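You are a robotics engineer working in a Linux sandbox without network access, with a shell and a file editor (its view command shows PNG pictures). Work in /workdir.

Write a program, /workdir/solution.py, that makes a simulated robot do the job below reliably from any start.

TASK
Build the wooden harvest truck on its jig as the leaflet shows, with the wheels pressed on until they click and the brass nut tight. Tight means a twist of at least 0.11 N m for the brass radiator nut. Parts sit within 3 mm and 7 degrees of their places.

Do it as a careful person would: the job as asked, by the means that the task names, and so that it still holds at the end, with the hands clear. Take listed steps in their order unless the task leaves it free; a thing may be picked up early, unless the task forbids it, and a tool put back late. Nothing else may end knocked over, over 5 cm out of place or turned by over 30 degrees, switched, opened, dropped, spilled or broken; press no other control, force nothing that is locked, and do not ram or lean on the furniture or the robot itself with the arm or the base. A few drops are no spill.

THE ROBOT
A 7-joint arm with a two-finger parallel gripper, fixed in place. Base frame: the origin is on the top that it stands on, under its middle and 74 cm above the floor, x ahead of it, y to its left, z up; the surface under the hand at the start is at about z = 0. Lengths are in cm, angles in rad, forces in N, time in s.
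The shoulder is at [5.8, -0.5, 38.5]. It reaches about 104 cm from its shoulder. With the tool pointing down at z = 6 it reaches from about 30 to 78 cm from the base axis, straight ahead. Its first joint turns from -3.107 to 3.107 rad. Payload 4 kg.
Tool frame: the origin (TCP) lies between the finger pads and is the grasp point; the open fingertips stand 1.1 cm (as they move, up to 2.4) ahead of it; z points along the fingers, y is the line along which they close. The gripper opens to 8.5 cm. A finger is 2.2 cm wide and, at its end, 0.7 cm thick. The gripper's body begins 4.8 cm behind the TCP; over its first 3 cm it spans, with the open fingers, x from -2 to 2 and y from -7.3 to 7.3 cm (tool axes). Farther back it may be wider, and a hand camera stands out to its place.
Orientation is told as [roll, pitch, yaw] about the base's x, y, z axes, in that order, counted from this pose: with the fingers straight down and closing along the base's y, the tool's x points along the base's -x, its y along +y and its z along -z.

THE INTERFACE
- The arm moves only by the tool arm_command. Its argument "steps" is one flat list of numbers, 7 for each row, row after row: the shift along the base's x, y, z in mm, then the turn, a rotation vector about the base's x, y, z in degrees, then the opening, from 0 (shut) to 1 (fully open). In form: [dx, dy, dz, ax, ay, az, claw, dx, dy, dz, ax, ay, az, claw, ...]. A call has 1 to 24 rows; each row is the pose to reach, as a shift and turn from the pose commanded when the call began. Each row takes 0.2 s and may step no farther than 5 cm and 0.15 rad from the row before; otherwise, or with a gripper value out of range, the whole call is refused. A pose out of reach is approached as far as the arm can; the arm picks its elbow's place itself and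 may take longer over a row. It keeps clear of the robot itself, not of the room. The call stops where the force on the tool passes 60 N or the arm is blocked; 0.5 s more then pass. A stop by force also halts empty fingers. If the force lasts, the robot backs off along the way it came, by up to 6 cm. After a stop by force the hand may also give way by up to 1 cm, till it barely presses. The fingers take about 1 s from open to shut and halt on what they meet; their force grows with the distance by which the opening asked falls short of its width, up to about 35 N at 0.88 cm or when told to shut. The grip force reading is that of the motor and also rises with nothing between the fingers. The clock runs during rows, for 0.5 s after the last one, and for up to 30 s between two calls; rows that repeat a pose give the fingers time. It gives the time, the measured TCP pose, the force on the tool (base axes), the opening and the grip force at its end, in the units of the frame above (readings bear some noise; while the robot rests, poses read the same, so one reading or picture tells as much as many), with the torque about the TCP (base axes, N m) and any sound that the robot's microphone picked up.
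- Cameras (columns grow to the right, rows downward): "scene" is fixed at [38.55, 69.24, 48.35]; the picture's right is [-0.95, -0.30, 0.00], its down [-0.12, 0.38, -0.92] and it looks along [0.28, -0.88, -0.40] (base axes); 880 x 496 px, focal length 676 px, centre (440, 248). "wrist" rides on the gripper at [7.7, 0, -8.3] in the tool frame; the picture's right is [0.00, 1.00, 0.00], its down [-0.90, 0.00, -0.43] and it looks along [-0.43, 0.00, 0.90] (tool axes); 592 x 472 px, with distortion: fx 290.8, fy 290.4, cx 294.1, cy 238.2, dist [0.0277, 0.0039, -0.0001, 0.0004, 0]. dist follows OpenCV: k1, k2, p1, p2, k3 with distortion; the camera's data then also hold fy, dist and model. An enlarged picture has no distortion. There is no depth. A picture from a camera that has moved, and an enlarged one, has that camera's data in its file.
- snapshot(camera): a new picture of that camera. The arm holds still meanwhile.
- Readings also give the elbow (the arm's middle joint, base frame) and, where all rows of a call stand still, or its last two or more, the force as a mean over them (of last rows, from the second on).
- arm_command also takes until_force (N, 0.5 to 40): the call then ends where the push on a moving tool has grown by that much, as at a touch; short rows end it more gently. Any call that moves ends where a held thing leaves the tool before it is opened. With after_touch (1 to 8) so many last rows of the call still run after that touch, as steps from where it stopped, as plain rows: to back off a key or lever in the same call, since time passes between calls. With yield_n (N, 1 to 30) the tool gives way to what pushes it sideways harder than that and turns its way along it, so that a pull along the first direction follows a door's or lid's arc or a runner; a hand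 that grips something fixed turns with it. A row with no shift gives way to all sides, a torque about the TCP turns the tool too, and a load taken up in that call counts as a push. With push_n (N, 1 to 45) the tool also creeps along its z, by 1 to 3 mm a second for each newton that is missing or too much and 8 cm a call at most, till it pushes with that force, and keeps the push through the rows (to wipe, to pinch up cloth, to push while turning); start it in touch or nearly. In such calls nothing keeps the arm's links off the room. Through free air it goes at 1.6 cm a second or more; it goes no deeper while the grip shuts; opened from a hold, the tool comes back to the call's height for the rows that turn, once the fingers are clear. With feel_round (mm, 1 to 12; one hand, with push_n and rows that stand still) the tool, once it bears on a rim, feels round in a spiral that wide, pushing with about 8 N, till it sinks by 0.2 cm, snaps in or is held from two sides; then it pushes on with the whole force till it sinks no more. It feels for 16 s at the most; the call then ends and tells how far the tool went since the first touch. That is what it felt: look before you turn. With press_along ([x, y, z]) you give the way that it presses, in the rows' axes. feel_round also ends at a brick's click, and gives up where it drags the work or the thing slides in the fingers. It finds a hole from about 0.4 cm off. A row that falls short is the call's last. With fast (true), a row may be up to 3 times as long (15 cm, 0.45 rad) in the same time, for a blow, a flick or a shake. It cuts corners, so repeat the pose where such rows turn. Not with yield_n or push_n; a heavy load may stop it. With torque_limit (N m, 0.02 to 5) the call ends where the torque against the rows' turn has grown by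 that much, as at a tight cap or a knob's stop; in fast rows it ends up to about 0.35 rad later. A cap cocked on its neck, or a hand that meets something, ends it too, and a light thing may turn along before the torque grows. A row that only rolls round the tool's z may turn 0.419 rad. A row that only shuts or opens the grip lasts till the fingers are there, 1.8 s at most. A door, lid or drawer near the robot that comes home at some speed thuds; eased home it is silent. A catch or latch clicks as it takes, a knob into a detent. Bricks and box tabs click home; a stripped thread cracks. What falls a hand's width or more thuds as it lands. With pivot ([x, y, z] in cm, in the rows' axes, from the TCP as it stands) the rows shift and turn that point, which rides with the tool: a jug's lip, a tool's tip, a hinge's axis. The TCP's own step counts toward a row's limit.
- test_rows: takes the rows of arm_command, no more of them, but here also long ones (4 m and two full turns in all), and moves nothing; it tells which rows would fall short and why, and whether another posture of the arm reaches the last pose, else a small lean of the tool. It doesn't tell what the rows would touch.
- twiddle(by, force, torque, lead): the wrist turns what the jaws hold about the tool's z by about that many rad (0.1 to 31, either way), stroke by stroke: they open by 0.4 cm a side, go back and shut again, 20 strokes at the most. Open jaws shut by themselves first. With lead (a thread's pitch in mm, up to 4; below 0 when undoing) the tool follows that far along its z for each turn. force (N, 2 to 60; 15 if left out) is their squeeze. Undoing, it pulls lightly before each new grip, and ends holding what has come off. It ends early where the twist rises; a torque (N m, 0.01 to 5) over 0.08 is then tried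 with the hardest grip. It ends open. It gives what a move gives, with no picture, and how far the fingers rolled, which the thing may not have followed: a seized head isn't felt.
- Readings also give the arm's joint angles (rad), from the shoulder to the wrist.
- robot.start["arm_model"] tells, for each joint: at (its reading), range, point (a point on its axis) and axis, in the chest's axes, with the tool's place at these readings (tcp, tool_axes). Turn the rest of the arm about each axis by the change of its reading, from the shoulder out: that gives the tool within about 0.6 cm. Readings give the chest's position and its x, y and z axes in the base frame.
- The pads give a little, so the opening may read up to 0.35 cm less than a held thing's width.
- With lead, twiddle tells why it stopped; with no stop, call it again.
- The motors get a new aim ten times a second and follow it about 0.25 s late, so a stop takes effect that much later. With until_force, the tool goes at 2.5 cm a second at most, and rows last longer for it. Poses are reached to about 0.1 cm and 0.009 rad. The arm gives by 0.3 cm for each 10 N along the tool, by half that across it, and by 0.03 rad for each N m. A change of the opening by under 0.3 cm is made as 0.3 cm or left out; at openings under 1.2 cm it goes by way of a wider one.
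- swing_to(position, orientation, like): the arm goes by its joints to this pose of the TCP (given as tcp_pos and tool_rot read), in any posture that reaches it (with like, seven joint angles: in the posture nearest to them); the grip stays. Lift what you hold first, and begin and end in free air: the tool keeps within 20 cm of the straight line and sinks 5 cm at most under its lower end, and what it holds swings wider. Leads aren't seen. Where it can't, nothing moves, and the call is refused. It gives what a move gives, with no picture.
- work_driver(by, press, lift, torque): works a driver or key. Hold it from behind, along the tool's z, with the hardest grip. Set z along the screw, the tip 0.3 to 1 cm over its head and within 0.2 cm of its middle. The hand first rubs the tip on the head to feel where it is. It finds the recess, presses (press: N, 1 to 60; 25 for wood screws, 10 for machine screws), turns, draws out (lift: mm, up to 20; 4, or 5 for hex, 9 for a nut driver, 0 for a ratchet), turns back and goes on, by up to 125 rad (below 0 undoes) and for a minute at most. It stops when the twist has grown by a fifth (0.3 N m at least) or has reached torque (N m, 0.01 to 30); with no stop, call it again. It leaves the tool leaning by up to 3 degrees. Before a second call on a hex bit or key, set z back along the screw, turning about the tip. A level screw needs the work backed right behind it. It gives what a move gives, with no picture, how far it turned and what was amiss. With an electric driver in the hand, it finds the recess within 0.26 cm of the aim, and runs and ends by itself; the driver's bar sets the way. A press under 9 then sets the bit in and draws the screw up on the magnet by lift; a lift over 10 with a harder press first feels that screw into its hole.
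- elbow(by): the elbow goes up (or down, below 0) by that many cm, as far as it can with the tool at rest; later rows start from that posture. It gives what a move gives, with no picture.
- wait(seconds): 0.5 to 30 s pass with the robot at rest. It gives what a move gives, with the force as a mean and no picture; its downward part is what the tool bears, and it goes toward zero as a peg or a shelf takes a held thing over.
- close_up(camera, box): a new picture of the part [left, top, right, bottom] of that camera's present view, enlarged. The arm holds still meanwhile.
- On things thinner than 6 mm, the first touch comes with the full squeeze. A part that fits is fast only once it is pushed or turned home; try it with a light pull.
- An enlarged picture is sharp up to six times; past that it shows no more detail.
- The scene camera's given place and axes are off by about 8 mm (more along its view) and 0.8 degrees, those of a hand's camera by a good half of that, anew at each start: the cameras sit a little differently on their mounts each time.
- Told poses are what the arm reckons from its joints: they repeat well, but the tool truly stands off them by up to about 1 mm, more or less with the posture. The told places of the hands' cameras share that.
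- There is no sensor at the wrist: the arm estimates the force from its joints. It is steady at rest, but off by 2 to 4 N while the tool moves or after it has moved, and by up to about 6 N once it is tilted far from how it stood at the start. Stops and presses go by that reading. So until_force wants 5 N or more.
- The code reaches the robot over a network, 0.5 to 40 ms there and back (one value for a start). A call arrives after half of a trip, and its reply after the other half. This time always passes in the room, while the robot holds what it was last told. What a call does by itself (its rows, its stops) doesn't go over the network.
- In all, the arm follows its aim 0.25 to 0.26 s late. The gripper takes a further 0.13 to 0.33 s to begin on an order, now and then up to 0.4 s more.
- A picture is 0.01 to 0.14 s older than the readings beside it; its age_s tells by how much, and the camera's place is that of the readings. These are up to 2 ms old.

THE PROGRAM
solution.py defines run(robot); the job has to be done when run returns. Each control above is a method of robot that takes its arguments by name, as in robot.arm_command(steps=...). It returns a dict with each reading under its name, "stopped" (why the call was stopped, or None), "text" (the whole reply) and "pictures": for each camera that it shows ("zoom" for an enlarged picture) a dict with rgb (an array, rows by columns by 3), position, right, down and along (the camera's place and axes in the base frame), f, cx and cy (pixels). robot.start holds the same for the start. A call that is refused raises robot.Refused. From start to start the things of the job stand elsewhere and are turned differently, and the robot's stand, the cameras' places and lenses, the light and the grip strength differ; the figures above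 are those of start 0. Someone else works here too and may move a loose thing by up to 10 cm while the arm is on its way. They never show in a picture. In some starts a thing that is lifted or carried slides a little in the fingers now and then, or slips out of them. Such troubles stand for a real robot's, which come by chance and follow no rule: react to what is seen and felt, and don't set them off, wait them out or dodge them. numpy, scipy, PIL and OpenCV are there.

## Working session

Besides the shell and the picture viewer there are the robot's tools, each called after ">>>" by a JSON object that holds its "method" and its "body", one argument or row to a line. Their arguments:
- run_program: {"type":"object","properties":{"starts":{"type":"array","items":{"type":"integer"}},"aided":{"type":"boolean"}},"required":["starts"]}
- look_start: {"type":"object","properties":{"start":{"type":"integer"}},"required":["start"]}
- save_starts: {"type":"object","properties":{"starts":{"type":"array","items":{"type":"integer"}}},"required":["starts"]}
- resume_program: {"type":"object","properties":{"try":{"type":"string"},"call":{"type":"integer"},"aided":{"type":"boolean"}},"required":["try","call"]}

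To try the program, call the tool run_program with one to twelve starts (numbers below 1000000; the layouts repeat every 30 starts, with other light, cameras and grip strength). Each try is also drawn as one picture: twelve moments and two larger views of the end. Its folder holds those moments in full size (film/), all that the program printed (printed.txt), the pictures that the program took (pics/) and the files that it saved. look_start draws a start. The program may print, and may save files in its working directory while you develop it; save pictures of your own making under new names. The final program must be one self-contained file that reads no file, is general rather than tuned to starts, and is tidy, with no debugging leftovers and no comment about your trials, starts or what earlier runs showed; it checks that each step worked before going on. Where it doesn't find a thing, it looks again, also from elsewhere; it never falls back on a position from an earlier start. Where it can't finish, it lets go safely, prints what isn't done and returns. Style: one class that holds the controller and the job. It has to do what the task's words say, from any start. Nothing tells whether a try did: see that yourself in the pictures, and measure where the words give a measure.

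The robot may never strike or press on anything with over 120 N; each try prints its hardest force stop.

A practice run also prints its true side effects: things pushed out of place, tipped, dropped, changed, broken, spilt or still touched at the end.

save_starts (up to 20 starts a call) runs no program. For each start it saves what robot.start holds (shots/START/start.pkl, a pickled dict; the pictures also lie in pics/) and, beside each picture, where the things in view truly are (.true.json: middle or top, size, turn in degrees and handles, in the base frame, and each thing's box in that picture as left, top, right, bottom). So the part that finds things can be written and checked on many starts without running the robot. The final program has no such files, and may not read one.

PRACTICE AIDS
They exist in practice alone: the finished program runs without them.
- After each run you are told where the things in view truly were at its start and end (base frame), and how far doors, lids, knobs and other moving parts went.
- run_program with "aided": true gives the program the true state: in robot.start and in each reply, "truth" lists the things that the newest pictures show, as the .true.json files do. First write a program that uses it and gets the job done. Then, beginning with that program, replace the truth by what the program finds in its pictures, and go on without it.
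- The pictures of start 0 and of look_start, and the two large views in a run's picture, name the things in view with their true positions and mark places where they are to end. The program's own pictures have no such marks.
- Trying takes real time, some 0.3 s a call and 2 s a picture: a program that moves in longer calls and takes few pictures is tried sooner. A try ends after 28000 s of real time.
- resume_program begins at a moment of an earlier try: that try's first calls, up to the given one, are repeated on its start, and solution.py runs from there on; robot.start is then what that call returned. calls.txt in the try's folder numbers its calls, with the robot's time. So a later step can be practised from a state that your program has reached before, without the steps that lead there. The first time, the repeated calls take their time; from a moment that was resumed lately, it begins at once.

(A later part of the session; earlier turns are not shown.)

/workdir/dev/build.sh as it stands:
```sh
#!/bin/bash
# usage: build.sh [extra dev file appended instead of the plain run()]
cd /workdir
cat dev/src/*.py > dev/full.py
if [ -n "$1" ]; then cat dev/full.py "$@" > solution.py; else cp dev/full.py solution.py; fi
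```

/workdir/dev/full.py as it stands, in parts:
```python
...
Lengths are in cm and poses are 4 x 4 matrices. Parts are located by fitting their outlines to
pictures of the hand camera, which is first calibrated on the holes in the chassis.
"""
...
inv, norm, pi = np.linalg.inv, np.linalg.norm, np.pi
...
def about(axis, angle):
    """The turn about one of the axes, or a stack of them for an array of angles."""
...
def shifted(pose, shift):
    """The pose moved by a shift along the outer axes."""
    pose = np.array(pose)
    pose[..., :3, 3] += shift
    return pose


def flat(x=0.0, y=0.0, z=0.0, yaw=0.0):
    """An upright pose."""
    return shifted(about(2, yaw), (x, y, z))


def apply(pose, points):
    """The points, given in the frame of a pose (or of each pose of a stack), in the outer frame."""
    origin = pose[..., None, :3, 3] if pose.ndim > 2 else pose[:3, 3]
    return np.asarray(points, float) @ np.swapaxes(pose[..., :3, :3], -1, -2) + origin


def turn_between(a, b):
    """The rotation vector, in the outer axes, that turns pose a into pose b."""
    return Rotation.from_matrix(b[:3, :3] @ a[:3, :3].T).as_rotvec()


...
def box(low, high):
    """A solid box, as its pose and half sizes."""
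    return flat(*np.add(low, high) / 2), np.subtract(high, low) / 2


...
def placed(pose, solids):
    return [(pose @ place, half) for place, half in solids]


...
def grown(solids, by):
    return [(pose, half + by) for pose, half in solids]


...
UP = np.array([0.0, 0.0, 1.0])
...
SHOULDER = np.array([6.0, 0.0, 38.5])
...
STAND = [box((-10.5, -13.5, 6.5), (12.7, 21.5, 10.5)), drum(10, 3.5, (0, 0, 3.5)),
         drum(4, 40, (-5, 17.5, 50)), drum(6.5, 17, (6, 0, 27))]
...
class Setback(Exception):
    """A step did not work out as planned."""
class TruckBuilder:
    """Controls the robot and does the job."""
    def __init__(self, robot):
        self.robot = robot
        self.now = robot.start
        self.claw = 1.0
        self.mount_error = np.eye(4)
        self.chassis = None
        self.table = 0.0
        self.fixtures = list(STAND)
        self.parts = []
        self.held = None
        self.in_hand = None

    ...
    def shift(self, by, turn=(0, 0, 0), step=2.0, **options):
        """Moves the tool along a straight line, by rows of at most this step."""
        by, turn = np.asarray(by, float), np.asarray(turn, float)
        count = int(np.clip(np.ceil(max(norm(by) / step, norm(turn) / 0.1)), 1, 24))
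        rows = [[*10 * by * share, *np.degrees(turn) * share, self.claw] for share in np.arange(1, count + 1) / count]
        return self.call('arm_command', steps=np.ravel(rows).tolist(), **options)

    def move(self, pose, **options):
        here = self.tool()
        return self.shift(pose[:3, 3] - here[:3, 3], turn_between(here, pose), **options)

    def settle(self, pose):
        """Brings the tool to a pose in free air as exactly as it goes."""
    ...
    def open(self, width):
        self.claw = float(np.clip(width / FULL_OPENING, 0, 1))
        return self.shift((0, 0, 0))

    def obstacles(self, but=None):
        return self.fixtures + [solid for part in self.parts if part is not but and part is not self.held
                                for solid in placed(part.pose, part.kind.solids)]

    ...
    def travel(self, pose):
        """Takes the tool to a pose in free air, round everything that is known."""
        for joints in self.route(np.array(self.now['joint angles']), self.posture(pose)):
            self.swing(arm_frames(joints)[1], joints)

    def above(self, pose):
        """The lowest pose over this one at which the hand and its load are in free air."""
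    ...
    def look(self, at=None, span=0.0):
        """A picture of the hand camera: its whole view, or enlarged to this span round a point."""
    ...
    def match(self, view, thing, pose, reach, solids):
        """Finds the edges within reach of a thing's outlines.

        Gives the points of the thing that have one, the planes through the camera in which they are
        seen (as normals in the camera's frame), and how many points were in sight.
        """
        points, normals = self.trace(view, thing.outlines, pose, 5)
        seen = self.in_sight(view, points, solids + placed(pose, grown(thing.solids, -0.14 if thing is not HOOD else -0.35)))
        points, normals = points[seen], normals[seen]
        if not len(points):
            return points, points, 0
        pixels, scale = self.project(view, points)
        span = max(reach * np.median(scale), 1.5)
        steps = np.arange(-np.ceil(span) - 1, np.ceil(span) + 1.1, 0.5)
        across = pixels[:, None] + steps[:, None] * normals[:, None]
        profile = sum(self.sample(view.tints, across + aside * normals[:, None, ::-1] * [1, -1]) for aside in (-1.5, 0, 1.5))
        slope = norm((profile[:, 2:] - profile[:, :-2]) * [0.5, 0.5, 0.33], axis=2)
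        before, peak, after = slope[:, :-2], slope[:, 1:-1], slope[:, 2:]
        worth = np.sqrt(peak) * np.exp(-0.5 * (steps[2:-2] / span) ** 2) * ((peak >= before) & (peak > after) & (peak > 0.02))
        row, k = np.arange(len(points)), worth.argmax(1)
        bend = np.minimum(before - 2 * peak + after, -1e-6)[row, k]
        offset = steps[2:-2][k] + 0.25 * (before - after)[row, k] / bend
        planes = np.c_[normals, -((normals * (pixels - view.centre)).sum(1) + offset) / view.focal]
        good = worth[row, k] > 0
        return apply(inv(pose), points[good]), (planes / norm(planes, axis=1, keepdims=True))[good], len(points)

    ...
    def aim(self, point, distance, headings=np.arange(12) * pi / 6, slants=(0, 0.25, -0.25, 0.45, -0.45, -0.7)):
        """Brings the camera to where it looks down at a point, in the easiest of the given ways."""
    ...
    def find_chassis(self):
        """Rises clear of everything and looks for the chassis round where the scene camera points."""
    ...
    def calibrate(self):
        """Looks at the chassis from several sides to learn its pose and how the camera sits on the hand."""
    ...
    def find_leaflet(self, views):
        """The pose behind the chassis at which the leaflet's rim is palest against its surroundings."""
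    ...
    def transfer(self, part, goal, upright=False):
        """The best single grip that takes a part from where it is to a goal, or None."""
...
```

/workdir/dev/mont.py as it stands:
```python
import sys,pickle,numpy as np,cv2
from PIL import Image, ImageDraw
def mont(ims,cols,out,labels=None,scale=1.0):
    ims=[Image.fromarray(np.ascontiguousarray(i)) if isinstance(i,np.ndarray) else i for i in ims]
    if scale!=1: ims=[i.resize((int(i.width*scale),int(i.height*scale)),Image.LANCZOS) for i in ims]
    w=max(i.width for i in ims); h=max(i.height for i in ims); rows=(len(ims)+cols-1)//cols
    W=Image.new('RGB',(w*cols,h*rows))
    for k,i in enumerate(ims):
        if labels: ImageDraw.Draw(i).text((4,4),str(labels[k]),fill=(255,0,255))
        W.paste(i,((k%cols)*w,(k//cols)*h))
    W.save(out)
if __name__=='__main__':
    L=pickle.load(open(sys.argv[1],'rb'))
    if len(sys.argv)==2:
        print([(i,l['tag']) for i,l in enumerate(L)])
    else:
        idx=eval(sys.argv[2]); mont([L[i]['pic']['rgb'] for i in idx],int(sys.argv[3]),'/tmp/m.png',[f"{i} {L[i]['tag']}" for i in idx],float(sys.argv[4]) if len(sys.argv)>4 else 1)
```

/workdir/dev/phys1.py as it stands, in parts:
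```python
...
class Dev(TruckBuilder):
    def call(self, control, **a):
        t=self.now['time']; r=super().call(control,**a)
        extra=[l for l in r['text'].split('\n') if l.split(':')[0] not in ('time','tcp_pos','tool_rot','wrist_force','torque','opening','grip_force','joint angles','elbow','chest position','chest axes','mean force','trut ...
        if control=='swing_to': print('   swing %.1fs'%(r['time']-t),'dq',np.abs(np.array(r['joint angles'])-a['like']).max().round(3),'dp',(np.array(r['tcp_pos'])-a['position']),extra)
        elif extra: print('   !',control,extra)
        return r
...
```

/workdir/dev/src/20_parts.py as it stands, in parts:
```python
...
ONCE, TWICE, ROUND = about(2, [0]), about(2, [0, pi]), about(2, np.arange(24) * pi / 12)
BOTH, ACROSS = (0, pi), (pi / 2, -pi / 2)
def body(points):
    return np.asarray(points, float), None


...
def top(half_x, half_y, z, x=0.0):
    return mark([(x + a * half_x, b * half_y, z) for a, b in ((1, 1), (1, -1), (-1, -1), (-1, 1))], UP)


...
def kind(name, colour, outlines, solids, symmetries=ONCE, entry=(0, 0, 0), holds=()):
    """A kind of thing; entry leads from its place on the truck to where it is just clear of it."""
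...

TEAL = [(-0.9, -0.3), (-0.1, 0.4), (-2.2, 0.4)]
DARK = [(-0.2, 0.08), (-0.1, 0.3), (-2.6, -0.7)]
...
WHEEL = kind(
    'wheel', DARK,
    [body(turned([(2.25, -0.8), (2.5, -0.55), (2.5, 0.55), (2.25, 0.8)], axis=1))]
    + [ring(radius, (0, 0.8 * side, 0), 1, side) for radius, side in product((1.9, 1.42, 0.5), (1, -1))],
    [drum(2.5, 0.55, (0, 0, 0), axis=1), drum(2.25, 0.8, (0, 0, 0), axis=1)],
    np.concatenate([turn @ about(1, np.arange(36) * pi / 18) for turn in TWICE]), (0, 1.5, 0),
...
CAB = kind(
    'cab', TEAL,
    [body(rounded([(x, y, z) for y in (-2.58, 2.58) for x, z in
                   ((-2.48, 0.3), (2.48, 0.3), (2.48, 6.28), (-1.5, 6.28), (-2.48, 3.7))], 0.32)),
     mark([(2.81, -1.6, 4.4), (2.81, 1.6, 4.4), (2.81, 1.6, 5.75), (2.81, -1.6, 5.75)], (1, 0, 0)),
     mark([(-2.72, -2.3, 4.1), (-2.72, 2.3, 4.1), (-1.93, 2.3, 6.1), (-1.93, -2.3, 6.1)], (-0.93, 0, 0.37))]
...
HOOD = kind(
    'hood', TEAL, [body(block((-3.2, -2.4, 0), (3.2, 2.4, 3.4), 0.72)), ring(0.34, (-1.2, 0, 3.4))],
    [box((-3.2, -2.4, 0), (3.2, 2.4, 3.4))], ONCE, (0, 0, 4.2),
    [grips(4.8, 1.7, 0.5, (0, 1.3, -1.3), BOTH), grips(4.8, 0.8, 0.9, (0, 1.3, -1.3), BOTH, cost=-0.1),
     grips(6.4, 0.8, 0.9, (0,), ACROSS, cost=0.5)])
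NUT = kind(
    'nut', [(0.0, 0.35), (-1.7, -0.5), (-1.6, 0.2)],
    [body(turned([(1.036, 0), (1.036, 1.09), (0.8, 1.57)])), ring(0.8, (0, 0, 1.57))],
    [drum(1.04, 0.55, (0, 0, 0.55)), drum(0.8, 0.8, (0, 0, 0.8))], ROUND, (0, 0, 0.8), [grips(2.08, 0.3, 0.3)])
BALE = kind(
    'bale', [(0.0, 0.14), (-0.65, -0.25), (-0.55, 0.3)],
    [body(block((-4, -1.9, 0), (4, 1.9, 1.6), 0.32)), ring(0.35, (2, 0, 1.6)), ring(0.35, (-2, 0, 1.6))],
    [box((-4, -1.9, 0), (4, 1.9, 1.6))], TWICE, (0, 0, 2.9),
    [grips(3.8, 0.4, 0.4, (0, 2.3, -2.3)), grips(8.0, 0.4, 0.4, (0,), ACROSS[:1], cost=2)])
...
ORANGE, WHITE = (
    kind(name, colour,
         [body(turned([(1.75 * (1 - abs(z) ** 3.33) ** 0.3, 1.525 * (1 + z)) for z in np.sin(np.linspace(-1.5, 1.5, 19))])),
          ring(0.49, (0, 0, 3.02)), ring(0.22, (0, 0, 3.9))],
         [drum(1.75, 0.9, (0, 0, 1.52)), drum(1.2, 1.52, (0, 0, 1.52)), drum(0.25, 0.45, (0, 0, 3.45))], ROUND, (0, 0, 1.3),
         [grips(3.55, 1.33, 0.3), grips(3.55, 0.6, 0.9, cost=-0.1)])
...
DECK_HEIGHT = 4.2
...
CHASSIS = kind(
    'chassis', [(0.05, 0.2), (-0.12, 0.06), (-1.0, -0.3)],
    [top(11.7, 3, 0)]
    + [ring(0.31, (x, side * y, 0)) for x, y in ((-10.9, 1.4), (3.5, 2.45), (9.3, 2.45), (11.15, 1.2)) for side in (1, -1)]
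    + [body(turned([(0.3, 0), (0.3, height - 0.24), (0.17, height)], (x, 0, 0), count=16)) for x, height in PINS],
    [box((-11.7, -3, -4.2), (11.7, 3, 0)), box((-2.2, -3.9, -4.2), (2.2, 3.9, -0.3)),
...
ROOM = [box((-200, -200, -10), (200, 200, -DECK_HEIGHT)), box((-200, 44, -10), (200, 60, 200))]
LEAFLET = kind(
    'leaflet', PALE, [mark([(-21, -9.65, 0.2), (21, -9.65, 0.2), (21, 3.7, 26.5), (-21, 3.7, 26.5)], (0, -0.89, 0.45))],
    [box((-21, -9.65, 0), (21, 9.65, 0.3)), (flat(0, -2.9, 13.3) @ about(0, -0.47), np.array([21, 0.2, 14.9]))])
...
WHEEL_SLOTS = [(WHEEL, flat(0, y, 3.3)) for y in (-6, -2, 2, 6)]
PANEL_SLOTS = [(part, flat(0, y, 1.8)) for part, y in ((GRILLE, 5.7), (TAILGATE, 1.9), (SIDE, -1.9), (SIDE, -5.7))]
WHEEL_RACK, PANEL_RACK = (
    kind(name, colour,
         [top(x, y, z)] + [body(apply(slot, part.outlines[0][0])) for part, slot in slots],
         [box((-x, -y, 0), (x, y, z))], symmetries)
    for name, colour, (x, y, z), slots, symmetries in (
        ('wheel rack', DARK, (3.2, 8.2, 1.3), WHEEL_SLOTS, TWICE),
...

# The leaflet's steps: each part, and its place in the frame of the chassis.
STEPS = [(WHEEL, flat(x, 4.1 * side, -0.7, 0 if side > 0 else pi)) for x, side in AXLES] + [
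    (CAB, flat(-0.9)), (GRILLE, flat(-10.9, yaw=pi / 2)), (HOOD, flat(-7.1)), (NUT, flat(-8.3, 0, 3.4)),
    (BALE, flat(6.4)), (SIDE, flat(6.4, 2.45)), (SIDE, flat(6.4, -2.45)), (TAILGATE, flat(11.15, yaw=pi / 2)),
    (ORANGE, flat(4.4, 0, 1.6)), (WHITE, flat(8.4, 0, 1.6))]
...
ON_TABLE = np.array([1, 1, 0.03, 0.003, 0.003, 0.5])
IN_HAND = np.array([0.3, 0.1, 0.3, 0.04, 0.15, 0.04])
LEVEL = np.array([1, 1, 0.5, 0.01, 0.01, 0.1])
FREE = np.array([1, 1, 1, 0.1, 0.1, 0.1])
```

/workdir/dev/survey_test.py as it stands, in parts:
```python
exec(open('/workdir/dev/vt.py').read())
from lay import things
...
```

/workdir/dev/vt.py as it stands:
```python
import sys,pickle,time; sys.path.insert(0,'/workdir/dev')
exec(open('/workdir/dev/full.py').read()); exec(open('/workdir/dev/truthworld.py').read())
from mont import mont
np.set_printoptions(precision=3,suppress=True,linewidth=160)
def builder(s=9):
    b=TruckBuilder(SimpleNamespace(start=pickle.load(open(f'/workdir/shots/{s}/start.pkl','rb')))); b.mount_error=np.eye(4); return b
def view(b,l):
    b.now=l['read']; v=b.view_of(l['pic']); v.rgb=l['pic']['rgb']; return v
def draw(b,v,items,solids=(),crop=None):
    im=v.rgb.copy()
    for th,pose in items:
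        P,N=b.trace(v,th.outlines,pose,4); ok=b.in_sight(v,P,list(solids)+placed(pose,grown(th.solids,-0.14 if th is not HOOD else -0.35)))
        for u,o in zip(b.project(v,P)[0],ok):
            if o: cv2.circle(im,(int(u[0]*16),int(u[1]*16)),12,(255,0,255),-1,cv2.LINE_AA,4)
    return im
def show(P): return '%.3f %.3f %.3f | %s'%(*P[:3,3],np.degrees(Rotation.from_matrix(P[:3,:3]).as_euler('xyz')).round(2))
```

```bash
cd /workdir; python3 - <<'E'
p='dev/src/20_parts.py'; s=open(p).read()
s=s.replace("""    [box((-3.2, -2.4, 0), (3.2, 2.4, 3.4))], ONCE""","""    [(flat(z=1.7), np.array([2.9, 2.1, 1.4]) + bulge) for bulge in 0.3 * np.eye(3)], ONCE""")
s=s.replace('''TEAL = [''','''def assembly(base, members):
    """A kind of thing together with the parts, given as (kind, place), that stand on it."""
    outlines = [(apply(place, points), facing if facing is None else place[:3, :3] @ facing)
                for member, place in members for points, facing in member.outlines]
    solids = [solid for member, place in members for solid in placed(place, member.solids)]
    return SimpleNamespace(**{**vars(base), 'outlines': base.outlines + outlines, 'solids': base.solids + solids})


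TEAL = [''')
a=s.index("WHEEL_RACK, PANEL_RACK = ("); b=s.index("# The leaflet's steps")
s=s[:a]+'''WHEEL_RACK = kind('wheel rack', DARK, [top(3.2, 8.2, 1.3)], [box((-3.2, -8.2, 0), (3.2, 8.2, 1.3))], TWICE)
WHEEL_RACK.patches = [body(apply(slot, WHEEL.outlines[0][0])) for _, slot in WHEEL_SLOTS]
PANEL_RACK = kind('panel rack', [(0.06, 0.42), (-0.55, -0.07), (-1.6, 0.2)], [top(5.6, 7.5, 1.8)],
                  [box((-5.6, -7.5, 0), (5.6, 7.5, 1.8))])

'''+s[b:]
s=s.replace("FREE = np.array","NEARLY = np.array([0.1, 0.1, 0.1, 0.003, 0.003, 0.005])\nFREE = np.array")
open(p,'w').write(s)
p='dev/src/40_vision.py'; s=open(p).read()
s=s.replace("grown(thing.solids, -0.14 if thing is not HOOD else -0.35)","grown(thing.solids, -0.14)")
open(p,'w').write(s)
p='dev/vt.py'; s=open(p).read()
s=s.replace("-0.14 if th is not HOOD else -0.35","-0.14")
open(p,'w').write(s)
p='dev/src/30_arm.py'; s=open(p).read()
s=s.replace("        self.fixtures = list(STAND)\n","        self.screens = list(STAND)\n        self.fixtures = list(STAND)\n")
open(p,'w').write(s)
E
cat > dev/src/47_survey.py <<'E'
    def cover(self, but=None):
        """The solids that may hide a part."""
        return grown(self.obstacles(but), 0.0)[2:]

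    def confirm(self, thing, pose, but=None):
        """Fits a thing on the table anew, in an enlarged picture and every way round."""
        middle = apply(pose, thing.middle)
        view = self.look(middle, 4 + 1.2 * thing.size.max())
        yaws = [0] if thing.symmetries is ROUND else BOTH + ACROSS if thing is CAB else BOTH
        guesses = [shifted(about(2, yaw) @ shifted(pose, -middle), middle + (x, y, 0))
                   for yaw, x, y in product(yaws, (-0.5, 0, 0.5), (-0.5, 0, 0.5))]
        return self.refit([view], thing, guesses, ON_TABLE, solids=self.cover(but))

    def viewpoints(self, first=()):
        """Takes the camera over the table from place to place, and round again turned another way."""
        spots = [apply(self.chassis, (x, y, -DECK_HEIGHT)) for x, y in ((0, 0), (-30, -1), (32, -1), (0, 12))]
        for distance, headings in ((42, np.arange(12) * pi / 6), (34, [2.6, 3.1, 3.6]), (34, [1.1, 1.6, 2.1]), (34, [4.2, 4.7, 5.2])):
            for spot in list(first) + spots:
                if self.aim(spot, distance, np.arctan2(*(spot - SHOULDER)[1::-1]) + np.array(headings)):
                    yield self.look()

    def take_stock(self):
        """Finds the chassis, the leaflet, the racks and the loose parts."""
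        self.chassis = self.find_chassis()
        self.screens = STAND + placed(self.chassis, [box((-36, 22, -5), (36, 44, 24))])
        self.fixtures = placed(self.chassis, ROOM + CHASSIS.solids) + self.screens
        self.calibrate()
        views = []
        for view in self.viewpoints([apply(self.chassis, (0, 14, -DECK_HEIGHT))]):
            views.append(view)
            leaflet, quality = self.find_leaflet(views)
            if quality > 0.55:
                self.screens = STAND + placed(leaflet, grown(LEAFLET.solids, 0.7))
                break
        self.fixtures = placed(self.chassis, ROOM + CHASSIS.solids) + self.screens
        missing = [(WHEEL_RACK, WHEEL_SLOTS), (PANEL_RACK, PANEL_SLOTS)] + [(loose, []) for loose in (CAB, HOOD, BALE, ORANGE, WHITE, NUT)]
        for view in self.viewpoints():
            for base, slots in list(missing):
                thing = assembly(base, slots)
                pose, sure = self.find(view, thing, [flat(z=self.table)], self.cover())
                if sure > 0.4:
                    pose, sure = self.confirm(thing, pose)
                if sure > 0.7:
                    missing = [entry for entry in missing if entry[0] is not base]
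                    self.parts += [SimpleNamespace(kind=member, pose=pose @ slot, place=None)
                                   for member, slot in [(base, np.eye(4))] + slots]
            if not missing:
                return
        raise Setback('not found: ' + ', '.join(base.name for base, _ in missing))

E
cat > dev/src/60_job.py <<'E'
    # Handling parts.

    def pick(self, part, plan):
        """Takes a part with the planned grip and lifts it clear."""
        self.open(plan.width + 1.6)
        self.travel(plan.take @ flat(z=-7))
        self.call('wait', seconds=0.5)
        grip = inv(part.pose) @ plan.take
        for back in (2.5, 0):
            view = self.look(apply(part.pose, part.kind.middle), 3 + 1.2 * part.kind.size.max())
            guesses = [shifted(part.pose, (x, y, 0)) for x, y in product((-0.4, 0, 0.4) if back else (0,), repeat=2)]
            pose, quality = self.refit([view], part.kind, guesses, ON_TABLE, solids=self.cover(part))
            if quality < 0.6:
                raise Setback(f'the {part.kind.name} is not where it was')
            part.pose = pose
            if back:
                self.settle(pose @ grip @ flat(z=-back))
        if self.move(part.pose @ grip, step=0.3, until_force=8)['stopped']:
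            raise Setback('the hand met something')
        self.settle(part.pose @ grip)
        self.open(0)
        if not -0.4 < self.now['opening'] - plan.width < 0.2:
            raise Setback(f'the {part.kind.name} was not gripped')
        self.held, self.in_hand = part, inv(self.tool()) @ part.pose
        self.shift(1.5 * UP, step=0.3)
        self.move(self.above(self.tool()))
        self.inspect()

    def inspect(self):
        """Measures how the held part sits in the fingers."""
        thing, tool = self.held.kind, self.tool()
        pose = tool @ self.in_hand
        view = self.look(apply(pose, thing.middle), 3 + 1.2 * thing.size.max())
        pose, quality = self.fit([view], thing, pose, IN_HAND, 0.25, tool, self.cover())
        if quality < 0.6:
            raise Setback(f'the {thing.name} was not seen in the hand')
        self.in_hand = inv(tool) @ pose

    def truck(self):
        return assembly(CHASSIS, [(part.kind, part.place) for part in self.parts if part.place is not None])

    def truck_as_seen(self):
        """The pose of the chassis as the camera has it from where it is now."""
        held = placed(self.tool() @ self.in_hand, grown(self.held.kind.solids, 0.1)) if self.held else []
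        pose, quality = self.fit([self.look()], self.truck(), self.chassis, NEARLY, 0.25, self.chassis, held)
        if quality < 0.6:
            raise Setback('the truck is not where it was')
        return pose

    def line_up(self, place, offset):
        """Brings the held part to an offset from its place; gives the tool's pose with the part in that place."""
        for _ in range(3):
            self.inspect()
            home = self.truck_as_seen() @ place @ inv(self.in_hand)
            ready = shifted(home, offset)
            miss = norm(apply(ready @ self.in_hand, (0, 0, 0)) - apply(self.tool() @ self.in_hand, (0, 0, 0)))
            self.settle(ready)
            if miss < 0.25:
                return home
        raise Setback('the part does not keep still')

    def insert(self, part, place, plan):
        """Carries the held part to its place on the truck and pushes it home."""
        turns = self.chassis @ place @ part.kind.symmetries
        turn = part.kind.symmetries[norm(turns @ inv(self.in_hand) - plan.leave, axis=(1, 2)).argmin()]
        entry = (self.chassis @ place)[:3, :3] @ part.kind.entry
        way = -entry / norm(entry)
        ready = shifted(self.chassis @ place @ turn @ inv(self.in_hand), entry - 0.4 * way)
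        self.travel(self.above(ready))
        home = self.line_up(place @ turn, entry - 0.4 * way)
        if part.kind is WHEEL:
            self.press_wheel(home, way)
        elif part.kind is NUT:
            self.screw_nut(home)
        else:
            self.push_home(home, way)
        self.let_go(plan.width)
        part.pose, part.place = self.chassis @ place @ turn, place @ turn

    def short_of(self, pose, way):
        return (pose[:3, 3] - self.tool()[:3, 3]) @ way

    def push_home(self, home, way):
        while self.short_of(home, way) > 0.05:
            if self.shift(way * min(self.short_of(home, way) + 0.15, 2.4), step=0.1, until_force=6)['stopped']:
                break
        if self.short_of(home, way) > 0.2:
            raise Setback('the part does not go in')

    def press_wheel(self, home, way):
        self.shift(way * (self.short_of(home, way) - 0.2), step=0.1, until_force=6)
        for _ in range(14):
            if 'snap' in self.now['text']:
                return
            if self.now['stopped'] or self.short_of(home, way) < -0.35:
                break
            self.shift(way * 0.05)
        raise Setback('the wheel does not click')

    def screw_nut(self, home):
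        self.shift(-UP * 0.7, step=0.05, until_force=5)
        self.call('twiddle', by=30, force=15, torque=0.15, lead=1.0)

    def let_go(self, width):
        self.open(width + 0.55)
        self.held = None
        self.move(self.tool() @ flat(z=-2), step=0.7)
        self.move(self.tool() @ flat(z=-5))

    def install(self, thing, place):
        plans = [(part, self.transfer(part, self.chassis @ place, thing is NUT))
                 for part in self.parts if part.kind is thing and part.place is None]
        plans = [(part, plan) for part, plan in plans if plan]
        if not plans:
            raise Setback(f'no grip for the {thing.name}')
        part, plan = min(plans, key=lambda pair: pair[1].cost)
        self.pick(part, plan)
        self.insert(part, place, plan)

    def build(self):
        self.take_stock()
        for thing, place in STEPS:
            self.install(thing, place)


def run(robot):
    TruckBuilder(robot).build()
E
cat > dev/diag.py <<'E'

import time, pickle, os, traceback
np.set_printoptions(precision=2,suppress=True,linewidth=170)
def _sh(P): return '%.2f %.2f %.2f|%.1f %.1f %.1f'%(*P[:3,3],*np.degrees(Rotation.from_matrix(P[:3,:3]).as_rotvec()))
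class Dev(TruckBuilder):
    log=[]; tag=''; n=0; F=open('diag.txt','w')
    def say(self,*a): print(f'[{self.n} {self.now["time"]:.0f}]',*a,file=self.F,flush=True)
    def view_of(self,pic):
        v=super().view_of(pic); self.n+=1
        self.log.append(dict(tag=self.tag,n=self.n,pic=pic,read={k:x for k,x in self.now.items() if k not in('pictures',)},mount=self.mount_error,chassis=self.chassis,fits=[],
            state=[(p.kind.name,p.pose,p.place) for p in self.parts],held=self.held and self.held.kind.name,in_hand=self.in_hand)); v.entry=self.log[-1]; return v
    def call(self,c,**a):
        r=super().call(c,**a); self.n+=1
        extra=[l for l in r['text'].split('\n') if ('heard' in l or 'stopped' in l or 'reach' in l or c=='twiddle') and 'joints allow' not in l]
        if extra or self.loud: self.say('   ',c,np.array(r['tcp_pos']),'F',np.array(r['wrist_force']),'op',r['opening'],' / '.join(extra)[:600])
        return r
    loud=False; depth=0
    def fit(self,views,thing,pose,*a,**k):
        p,q=super().fit(views,thing,pose,*a,**k)
        if not self.depth: self.note(views,thing,pose,p,q)
        return p,q
    def note(self,views,thing,pose,p,q):
        ax=self.chassis if thing.name=='chassis' and self.chassis is not None else self.tool()
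        d=ax[:3,:3].T@(apply(p,thing.middle)-apply(pose,thing.middle)); r=np.degrees(ax[:3,:3].T@turn_between(pose,p))
        self.say('  fit',len(self.log)-1,thing.name,d,r.round(1),'q %.2f'%q); views[-1].entry['fits'].append((thing.name,pose,p,q))
    def refit(self,views,thing,guesses,*a,**k):
        self.depth+=1; p,q=super().refit(views,thing,guesses,*a,**k); self.depth-=1
        if not self.depth: self.note(views,thing,guesses[len(guesses)//2],p,q)
        return p,q
    def find(self,view,thing,*a,**k):
        self.depth+=1; p,q=super().find(view,thing,*a,**k); self.depth-=1
        if q>0.3: self.say('  find',len(self.log)-1,thing.name,_sh(p),'%.2f'%q)
        return p,q
def _wrap(name,loud=False):
    def f(self,*a,**k):
        old=self.tag,self.loud; nm=[getattr(getattr(x,'kind',x),'name','') for x in a]
        self.tag=name+' '+' '.join(n for n in nm if n); self.loud=loud
        pl=[x for x in a if hasattr(x,'take')]
        self.say(self.tag,*(['cost %.1f w %.1f tilt %.0f/%.0f'%(pl[0].cost,pl[0].width,np.degrees(np.arccos(-pl[0].take[2,2])),np.degrees(np.arccos(min(1,-pl[0].leave[2,2]))))] if pl else []), *(['home',a[0][:3,3]] if loud and len(a) and np.shape(a[0])==(4,4) else []))
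        try: return getattr(TruckBuilder,name)(self,*a,**k)
        except Setback as e: self.say('SETBACK in',name,e); raise
        finally: self.tag,self.loud=old
    setattr(Dev,name,f)
for _n in 'calibrate pick insert recover stage put_down search check clear_away'.split():
    if hasattr(TruckBuilder,_n): _wrap(_n)
for _n in 'push_home press_wheel screw_nut'.split(): _wrap(_n,True)
def run(robot):
    d=Dev(robot); t=time.time()
    try: d.build()
    finally:
        pickle.dump(d.log,open('log.pkl','wb')); d.say('END real %.0f s'%(time.time()-t), 'chassis',d.chassis is not None and _sh(d.chassis))
E
dev/build.sh dev/diag.py; python3 -c "exec(open('dev/full.py').read())"
```

```text
(no output)
```

>>> {"method": "run_program", "body": {
  "starts": [31],
  "aided": true
}}

```text
start 31: the program crashed; ended at 99 s after 62 calls; force stops 0; side effects: none; picture: runs/009_start31/film.png
truly, at the start (base frame, cm): teal truck hood middle [76.8, -34.9, 1.7], turned -42.0 degrees; teal truck cab middle [72.8, -23.2, 3.3], turned 113.0 degrees; slatted truck side middle [38.0, 15.8, 2.7], turned 137.0 degrees; slatted truck side middle [35.4, 13.1, 2.7], turned 137.0 degrees; cream truck tailgate middle [40.6, 18.6, 2.6], turned -133.0 degrees; silver truck grille middle [43.2, 21.4, 2.9], turned -133.0 degrees; little hay bale middle [64.6, -0.1, 0.8], turned 24.0 degrees; orange wooden pumpkin middle [33.5, 28.4, 2.0], turned 70.0 degrees; white wooden pumpkin middle [54.2, 9.6, 2.0], turned 127.0 degrees; wooden truck wheel middle [71.7, -9.1, 3.3], turned 141.0 degrees; wooden truck wheel middle [69.2, -12.3, 3.3], turned 141.0 degrees; wooden truck wheel middle [66.7, -15.4, 3.3], turned 141.0 degrees; wooden truck wheel middle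 [64.2, -18.5, 3.3], turned 141.0 degrees; brass radiator nut middle [45.4, -9.9, 0.9], turned -65.0 degrees; wooden truck chassis middle [50.3, -3.6, 5.6], turned 135.0 degrees; truck leaflet middle [31.8, -29.5, 13.3], turned 126.0 degrees
truly, at the end (base frame, cm): teal truck hood middle [76.8, -34.9, 1.7], turned -42.0 degrees; teal truck cab middle [72.8, -23.2, 3.3], turned 113.0 degrees; slatted truck side middle [38.0, 15.8, 2.7], turned 137.0 degrees; slatted truck side middle [35.4, 13.1, 2.7], turned 137.0 degrees; cream truck tailgate middle [40.6, 18.6, 2.6], turned -133.0 degrees; silver truck grille middle [43.2, 21.4, 2.9], turned -133.0 degrees; little hay bale middle [64.6, -0.1, 0.8], turned 24.0 degrees; orange wooden pumpkin middle [33.5, 28.4, 2.0], turned 70.0 degrees; white wooden pumpkin middle [54.2, 9.6, 2.0], turned 127.0 degrees; wooden truck wheel middle [71.8, -9.0, 3.3], turned 141.0 degrees; wooden truck wheel middle [70.2, -11.3, 3.1], turned 141.0 degrees; wooden truck wheel middle [67.6, -14.3, 2.6], turned 143.0 degrees; wooden truck wheel middle [64.2, -18.5, 3.3], turned 141.0 degrees; brass radiator nut middle [45.4, -9.9, 0.9], turned -65.0 degrees; wheel holder middle [68.0, -13.9, 0.7], turned 141.0 degrees; wooden truck chassis middle [50.3, -3.6, 5.6], turned 135.0 degrees
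Traceback (most recent call last):
  File "solution.py", line 1062, in run
    try: d.build()
         ~~~~~~~^^
  File "solution.py", line 1009, in build
    self.install(thing, place)
    ~~~~~~~~~~~~^^^^^^^^^^^^^^
  File "solution.py", line 1004, in install
    self.insert(part, place, plan)
    ~~~~~~~~~~~^^^^^^^^^^^^^^^^^^^
  File "solution.py", line 1052, in f
    self.say(self.tag,*(['cost %.1f w %.1f tilt %.0f/%.0f'%(pl[0].cost,pl[0].width,np.degrees(np.arccos(-pl[0].take[2,2])),np.degrees(np.arccos(min(1,-pl[0].leave[2,2]))))] if pl else []), *(['home',a[0][:3,3]] if loud and len(a) and np.shape(a[0])==(4,4) else []))
                                                            ^^^^^^^^^^
AttributeError: 'numpy.ndarray' object has no attribute 'cost'
```

```bash
cd /workdir; cat runs/009_start31/diag.txt; tail -22 runs/009_start31/calls.txt | cut -c1-220; python3 dev/mont.py runs/009_start31/log.pkl "range(len(L)-3,len(L))" 3 0.8
```

```text
[4 5]   find 0 chassis 50.28 -3.46 4.20|0.1 0.0 134.9 0.76
[5 5]   fit 1 chassis [-0.4   0.16  0.37] [0.2 0.1 0.1] q 0.99
[5 5] calibrate 
[8 23]   fit 2 chassis [-0.16  0.12 -0.26] [ 0.2 -0.2  0.1] q 1.00
[11 28]   fit 3 chassis [-0.19  0.39 -0.31] [-0.  -0.1  0.1] q 1.00
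[14 34]   fit 4 chassis [ 0.    0.36 -0.31] [-0.  -0.1  0.1] q 0.99
[17 45]   fit 5 chassis [ 0.29  0.45 -0.29] [0.1 0.1 0.1] q 0.99
[20 49]   fit 6 chassis [ 0.35  0.28 -0.3 ] [0.1 0.  0.1] q 0.99
[23 53]   fit 7 chassis [ 0.29  0.07 -0.29] [0.3 0.1 0.1] q 0.98
[26 57]   fit 8 leaflet [-0.4   1.79 -0.18] [ 1.4 -0.2 -2.9] q 0.76
[29 60]   find 9 wheel rack 67.99 -13.88 0.01|0.0 0.1 141.1 0.86
[30 60]   fit 10 wheel rack [-0.5  -0.43 -0.25] [ 0.1  0.2 -0.3] q 0.89
[30 60]   find 10 cab 72.80 -23.19 0.03|0.0 0.1 113.0 1.00
[31 60]   fit 11 cab [-0.47 -0.45 -0.23] [-76.8   0.  162.5] q 1.00
[31 60]   find 11 hood 76.78 -34.86 0.04|0.0 0.0 -42.5 1.04
[32 60]   fit 12 hood [-0.46 -0.49 -0.22] [-76.8   0.  162.5] q 1.00
[32 60]   find 12 bale 64.54 -0.12 -0.01|-0.0 0.0 24.1 0.89
[33 60]   fit 13 bale [-0.53 -0.43 -0.26] [-76.7  -0.1 162.6] q 1.00
[33 60]   find 13 white pumpkin 54.12 9.53 -0.01|-0.0 0.0 -3.6 0.81
[34 60]   fit 14 white pumpkin [-0.03  0.01 -0.01] [ 1.4 -0.  -2.8] q 0.91
[34 60]   find 14 nut 45.28 -10.01 0.05|-0.0 0.0 71.8 0.94
[35 60]   fit 15 nut [-0.04 -0.06 -0.02] [-4.6  0.1  9.5] q 0.98
[42 76]   find 17 panel rack 39.27 17.18 -0.00|-0.0 0.0 -43.3 0.94
[43 76]   fit 18 panel rack [-0.36 -0.59 -0.14] [-77.1  -0.2 162.6] q 0.95
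[43 76]   find 18 orange pumpkin 33.48 28.33 -0.01|0.0 0.0 93.2 0.95
[44 76]   fit 19 orange pumpkin [0.01 0.02 0.  ] [ 2.2  0.  -4.5] q 0.86
[44 76] pick wheel cost 0.1 w 5.0 tilt 0/0
[48 86]   fit 20 wheel [ 0.    0.08 -0.  ] [0.  0.1 0.4] q 1.00
[53 90]   fit 21 wheel [-0.04  0.03 -0.  ] [0.  0.  0.1] q 1.00
[61 99]     arm_command [ 66.94 -14.97   9.07] F [ 0.1 -0.7 -0.8] op 3.89 stopped in row 2: the held thing left the tool; the commanded pose is now the measured one
[62 99]   fit 22 wheel [ 0.   -0.03  0.02] [-0.1  1.3 -0.8] q 0.85
[62 99] END real 65 s chassis 50.23 -3.59 4.21|0.1 0.2 135.1
41 75.5 s wait
42 75.5 s close_up
43 76.7 s close_up
44 78.0 s close_up
45 80.5 s arm_command
46 84.7 s swing_to
47 85.7 s wait
48 85.7 s close_up
49 87.1 s arm_command
50 88.0 s arm_command
51 88.8 s arm_command
52 89.5 s arm_command
53 89.5 s close_up
54 91.9 s arm_command
55 92.6 s arm_command
56 93.3 s arm_command
57 94.0 s arm_command
58 94.8 s arm_command
59 96.6 s arm_command
60 98.1 s arm_command
61 99.3 s arm_command
62 99.3 s close_up
```

View /tmp/m.png

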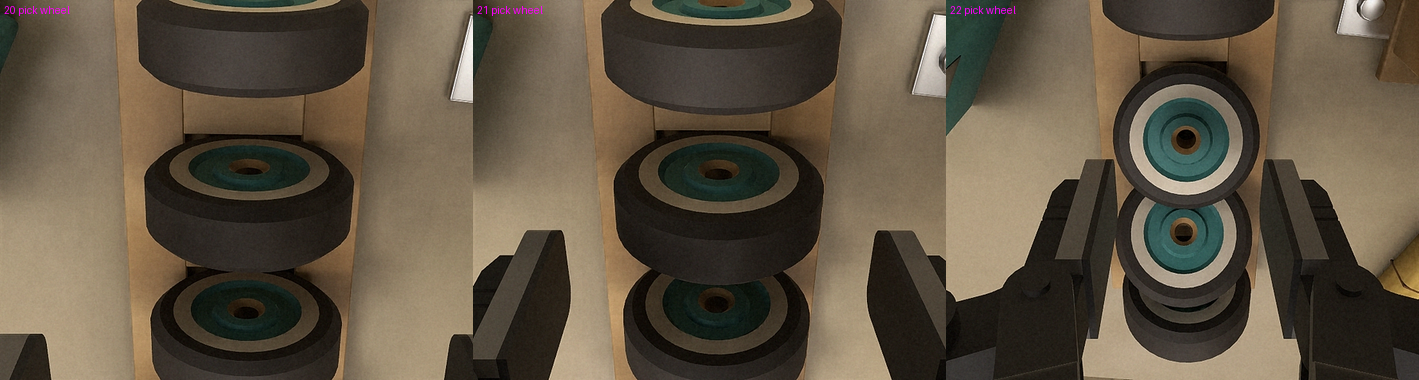

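```bash
cd /workdir; sed -i "s/if hasattr(x,'take')\]/if hasattr(x,'leave')]/" dev/diag.py; dev/build.sh dev/diag.py
```

```text
(no output)
```

>>> {"method": "run_program", "body": {
  "starts": [3,6,9],
  "aided": true
}}

```text
start 3: the program crashed; ended at 86 s after 51 calls; force stops 0; side effects: none; picture: runs/010_start3/film.png
truly, at the start (base frame, cm): teal truck hood middle [52.5, 58.8, 1.7], turned 30.0 degrees; teal truck cab middle [74.4, 47.0, 3.3], turned -123.0 degrees; slatted truck side middle [36.8, 4.1, 2.7], turned -107.0 degrees; slatted truck side middle [40.4, 3.0, 2.7], turned -107.0 degrees; cream truck tailgate middle [33.2, 5.2, 2.6], turned -17.0 degrees; silver truck grille middle [29.5, 6.3, 2.9], turned -17.0 degrees; little hay bale middle [38.6, 34.7, 0.8], turned 142.0 degrees; orange wooden pumpkin middle [22.4, 22.5, 2.0], turned 75.0 degrees; white wooden pumpkin middle [18.0, -2.5, 2.0], turned -5.0 degrees; wooden truck wheel middle [52.0, 45.4, 3.3], turned -108.0 degrees; wooden truck wheel middle [55.8, 44.2, 3.3], turned -108.0 degrees; wooden truck wheel middle [59.6, 43.0, 3.3], turned -108.0 degrees; wooden truck wheel middle [63.5, 41.8, 3.3], turned -108.0 degrees; brass radiator nut middle [31.2, 26.2, 0.9], turned 113.0 degrees; wooden truck chassis middle [46.0, 29.1, 5.6], turned -135.0 degrees; rail holder middle [35.0, 4.7, 0.9], turned -107.0 degrees
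truly, at the end (base frame, cm): teal truck hood middle [52.5, 58.8, 1.7], turned 30.0 degrees; teal truck cab middle [74.4, 47.0, 3.3], turned -123.0 degrees; silver truck grille middle [29.5, 6.3, 2.9], turned -17.0 degrees; little hay bale middle [38.6, 34.7, 0.8], turned 142.0 degrees; orange wooden pumpkin middle [22.4, 22.5, 2.0], turned 75.0 degrees; white wooden pumpkin middle [18.0, -2.5, 2.0], turned -5.0 degrees; wooden truck wheel middle [52.0, 45.4, 3.3], turned -108.0 degrees; wooden truck wheel middle [55.8, 44.2, 3.3], turned -108.0 degrees; wooden truck wheel middle [59.6, 43.0, 3.3], turned -108.0 degrees; wooden truck wheel middle [63.5, 41.8, 3.3], turned -108.0 degrees; brass radiator nut middle [31.2, 26.2, 0.9], turned 113.0 degrees; wheel holder middle [57.8, 43.7, 0.7], turned -108.0 degrees; wooden truck chassis middle [46.0, 29.1, 5.6], turned -135.0 degrees; truck leaflet middle [74.3, 16.5, 13.3], turned -150.0 degrees
Traceback (most recent call last):
  File "solution.py", line 1062, in run
    try: d.build()
         ~~~~~~~^^
  File "solution.py", line 1009, in build
    self.install(thing, place)
    ~~~~~~~~~~~~^^^^^^^^^^^^^^
  File "solution.py", line 1003, in install
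    self.pick(part, plan)
    ~~~~~~~~~^^^^^^^^^^^^
  File "solution.py", line 1053, in f
    try: return getattr(TruckBuilder,name)(self,*a,**k)
                ~~~~~~~~~~~~~~~~~~~~~~~~~~^^^^^^^^^^^^^
  File "solution.py", line 903, in pick
    self.settle(pose @ grip @ flat(z=-back))
    ~~~~~~~~~~~^^^^^^^^^^^^^^^^^^^^^^^^^^^^^
  File "solution.py", line 438, in settle
    raise Setback('the arm does not reach its pose')
<run_path>.Setback: the arm does not reach its pose

start 6: the program crashed; ended at 718 s after 552 calls; force stops 0; side effects: none; picture: runs/010_start6/film.png
truly, at the start (base frame, cm): teal truck hood middle [31.8, 13.6, 1.7], turned -156.0 degrees; teal truck cab middle [18.0, -5.7, 3.3], turned 49.0 degrees; slatted truck side middle [64.6, 23.7, 2.7], turned 67.0 degrees; slatted truck side middle [61.1, 25.2, 2.7], turned 67.0 degrees; cream truck tailgate middle [68.1, 22.2, 2.6], turned 157.0 degrees; silver truck grille middle [71.6, 20.7, 2.9], turned 157.0 degrees; little hay bale middle [38.4, 20.7, 0.8], turned -77.0 degrees; orange wooden pumpkin middle [43.7, 32.3, 2.0], turned 177.0 degrees; white wooden pumpkin middle [84.6, 35.3, 2.0], turned 176.0 degrees; wooden truck wheel middle [37.2, -7.1, 3.3], turned 37.0 degrees; wooden truck wheel middle [34.7, -4.0, 3.3], turned 37.0 degrees; wooden truck wheel middle [32.3, -0.8, 3.3], turned 37.0 degrees; wooden truck wheel middle [29.9, 2.4, 3.3], turned 37.0 degrees; brass radiator nut middle [53.4, 4.2, 0.9], turned -28.0 degrees; truck leaflet middle [25.0, 33.3, 13.3], turned 50.0 degrees; wooden truck chassis middle [45.9, 13.4, 5.6], turned 45.0 degrees
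truly, at the end (base frame, cm): teal truck hood middle [40.9, 8.4, 5.9], turned 45.0 degrees; teal truck cab middle [45.2, 12.7, 7.5], turned 46.0 degrees; slatted truck side middle [48.7, 19.7, 5.1], turned 45.0 degrees; slatted truck side middle [52.1, 16.3, 5.1], turned 45.0 degrees; cream truck tailgate middle [53.8, 21.3, 5.0], turned 45.0 degrees; silver truck grille middle [38.2, 5.7, 5.3], turned 45.0 degrees; little hay bale middle [50.4, 18.0, 5.0], turned 45.0 degrees; orange wooden pumpkin middle [49.0, 16.5, 7.8], turned -100.0 degrees; white wooden pumpkin middle [84.6, 35.3, 2.0], turned 176.0 degrees; wooden truck wheel middle [37.8, 11.2, 3.5], turned 45.0 degrees; wooden truck wheel middle [47.8, 21.2, 3.5], turned -135.0 degrees; wooden truck wheel middle [43.7, 5.3, 3.5], turned 45.0 degrees; wooden truck wheel middle [53.7, 15.4, 3.5], turned 45.0 degrees; brass radiator nut middle [40.0, 7.5, 8.8], turned -86.0 degrees; rail holder middle [66.4, 23.0, 0.9], turned 67.0 degrees; wooden truck chassis middle [45.9, 13.4, 5.6], turned 45.0 degrees
Traceback (most recent call last):
  File "solution.py", line 1062, in run
    try: d.build()
         ~~~~~~~^^
  File "solution.py", line 1009, in build
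    self.install(thing, place)
    ~~~~~~~~~~~~^^^^^^^^^^^^^^
  File "solution.py", line 1003, in install
    self.pick(part, plan)
    ~~~~~~~~~^^^^^^^^^^^^
  File "solution.py", line 1053, in f
    try: return getattr(TruckBuilder,name)(self,*a,**k)
                ~~~~~~~~~~~~~~~~~~~~~~~~~~^^^^^^^^^^^^^
  File "solution.py", line 903, in pick
    self.settle(pose @ grip @ flat(z=-back))
    ~~~~~~~~~~~^^^^^^^^^^^^^^^^^^^^^^^^^^^^^
  File "solution.py", line 438, in settle
    raise Setback('the arm does not reach its pose')
<run_path>.Setback: the arm does not reach its pose

start 9: the program crashed; ended at 93 s after 70 calls; force stops 0; side effects: ht wheel is still touched; picture: runs/010_start9/film.png
truly, at the start (base frame, cm): teal truck hood middle [42.7, 17.0, 1.7], turned 87.0 degrees; teal truck cab middle [32.8, -13.0, 3.3], turned 56.0 degrees; slatted truck side middle [75.4, 29.8, 2.7], turned 25.0 degrees; slatted truck side middle [73.8, 33.3, 2.7], turned 25.0 degrees; cream truck tailgate middle [77.0, 26.3, 2.6], turned 115.0 degrees; silver truck grille middle [78.5, 22.9, 2.9], turned 115.0 degrees; little hay bale middle [56.3, -5.5, 0.8], turned 85.0 degrees; orange wooden pumpkin middle [50.1, 29.5, 2.0], turned -118.0 degrees; white wooden pumpkin middle [58.0, 28.4, 2.0], turned 20.0 degrees; wooden truck wheel middle [39.8, -1.1, 3.3], turned 37.0 degrees; wooden truck wheel middle [37.4, 2.1, 3.3], turned 37.0 degrees; wooden truck wheel middle [35.0, 5.4, 3.3], turned 37.0 degrees; wooden truck wheel middle [32.6, 8.6, 3.3], turned 37.0 degrees; brass radiator nut middle [50.9, 22.3, 0.9], turned -95.0 degrees; truck leaflet middle [29.6, 36.8, 13.3], turned 52.0 degrees; wooden truck chassis middle [53.0, 13.4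, 5.6], turned 45.0 degrees
truly, at the end (base frame, cm): teal truck hood middle [42.6, 17.8, 1.7], turned 92.0 degrees; teal truck cab middle [32.8, -13.0, 3.3], turned 56.0 degrees; slatted truck side middle [75.4, 29.8, 2.7], turned 25.0 degrees; slatted truck side middle [73.8, 33.3, 2.7], turned 25.0 degrees; cream truck tailgate middle [77.0, 26.3, 2.6], turned 115.0 degrees; silver truck grille middle [78.5, 22.9, 2.9], turned 115.0 degrees; little hay bale middle [56.3, -5.5, 0.8], turned 85.0 degrees; orange wooden pumpkin middle [50.1, 29.5, 2.0], turned -118.0 degrees; white wooden pumpkin middle [58.0, 28.4, 2.0], turned 20.0 degrees; wooden truck wheel middle [44.5, 11.4, 3.8], turned 42.0 degrees; wooden truck wheel middle [37.4, 2.1, 3.3], turned 37.0 degrees; wooden truck wheel middle [35.0, 5.4, 3.3], turned 37.0 degrees; wooden truck wheel middle [32.6, 8.6, 3.3], turned 37.0 degrees; brass radiator nut middle [50.9, 22.3, 0.9], turned -95.0 degrees; wooden truck chassis middle [53.0, 13.3, 5.7], turned 46.0 degrees; wheel holder middle [36.1, 3.7, 0.7], turned 37.0 degrees
Traceback (most recent call last):
  File "solution.py", line 1062, in run
    try: d.build()
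         ~~~~~~~^^
  File "solution.py", line 1009, in build
    self.install(thing, place)
    ~~~~~~~~~~~~^^^^^^^^^^^^^^
  File "solution.py", line 1004, in install
    self.insert(part, place, plan)
    ~~~~~~~~~~~^^^^^^^^^^^^^^^^^^^
  File "solution.py", line 1053, in f
    try: return getattr(TruckBuilder,name)(self,*a,**k)
                ~~~~~~~~~~~~~~~~~~~~~~~~~~^^^^^^^^^^^^^
  File "solution.py", line 958, in insert
    self.press_wheel(home, way)
    ~~~~~~~~~~~~~~~~^^^^^^^^^^^
  File "solution.py", line 1053, in f
    try: return getattr(TruckBuilder,name)(self,*a,**k)
                ~~~~~~~~~~~~~~~~~~~~~~~~~~^^^^^^^^^^^^^
  File "solution.py", line 984, in press_wheel
    raise Setback('the wheel does not click')
<run_path>.Setback: the wheel does not click
```

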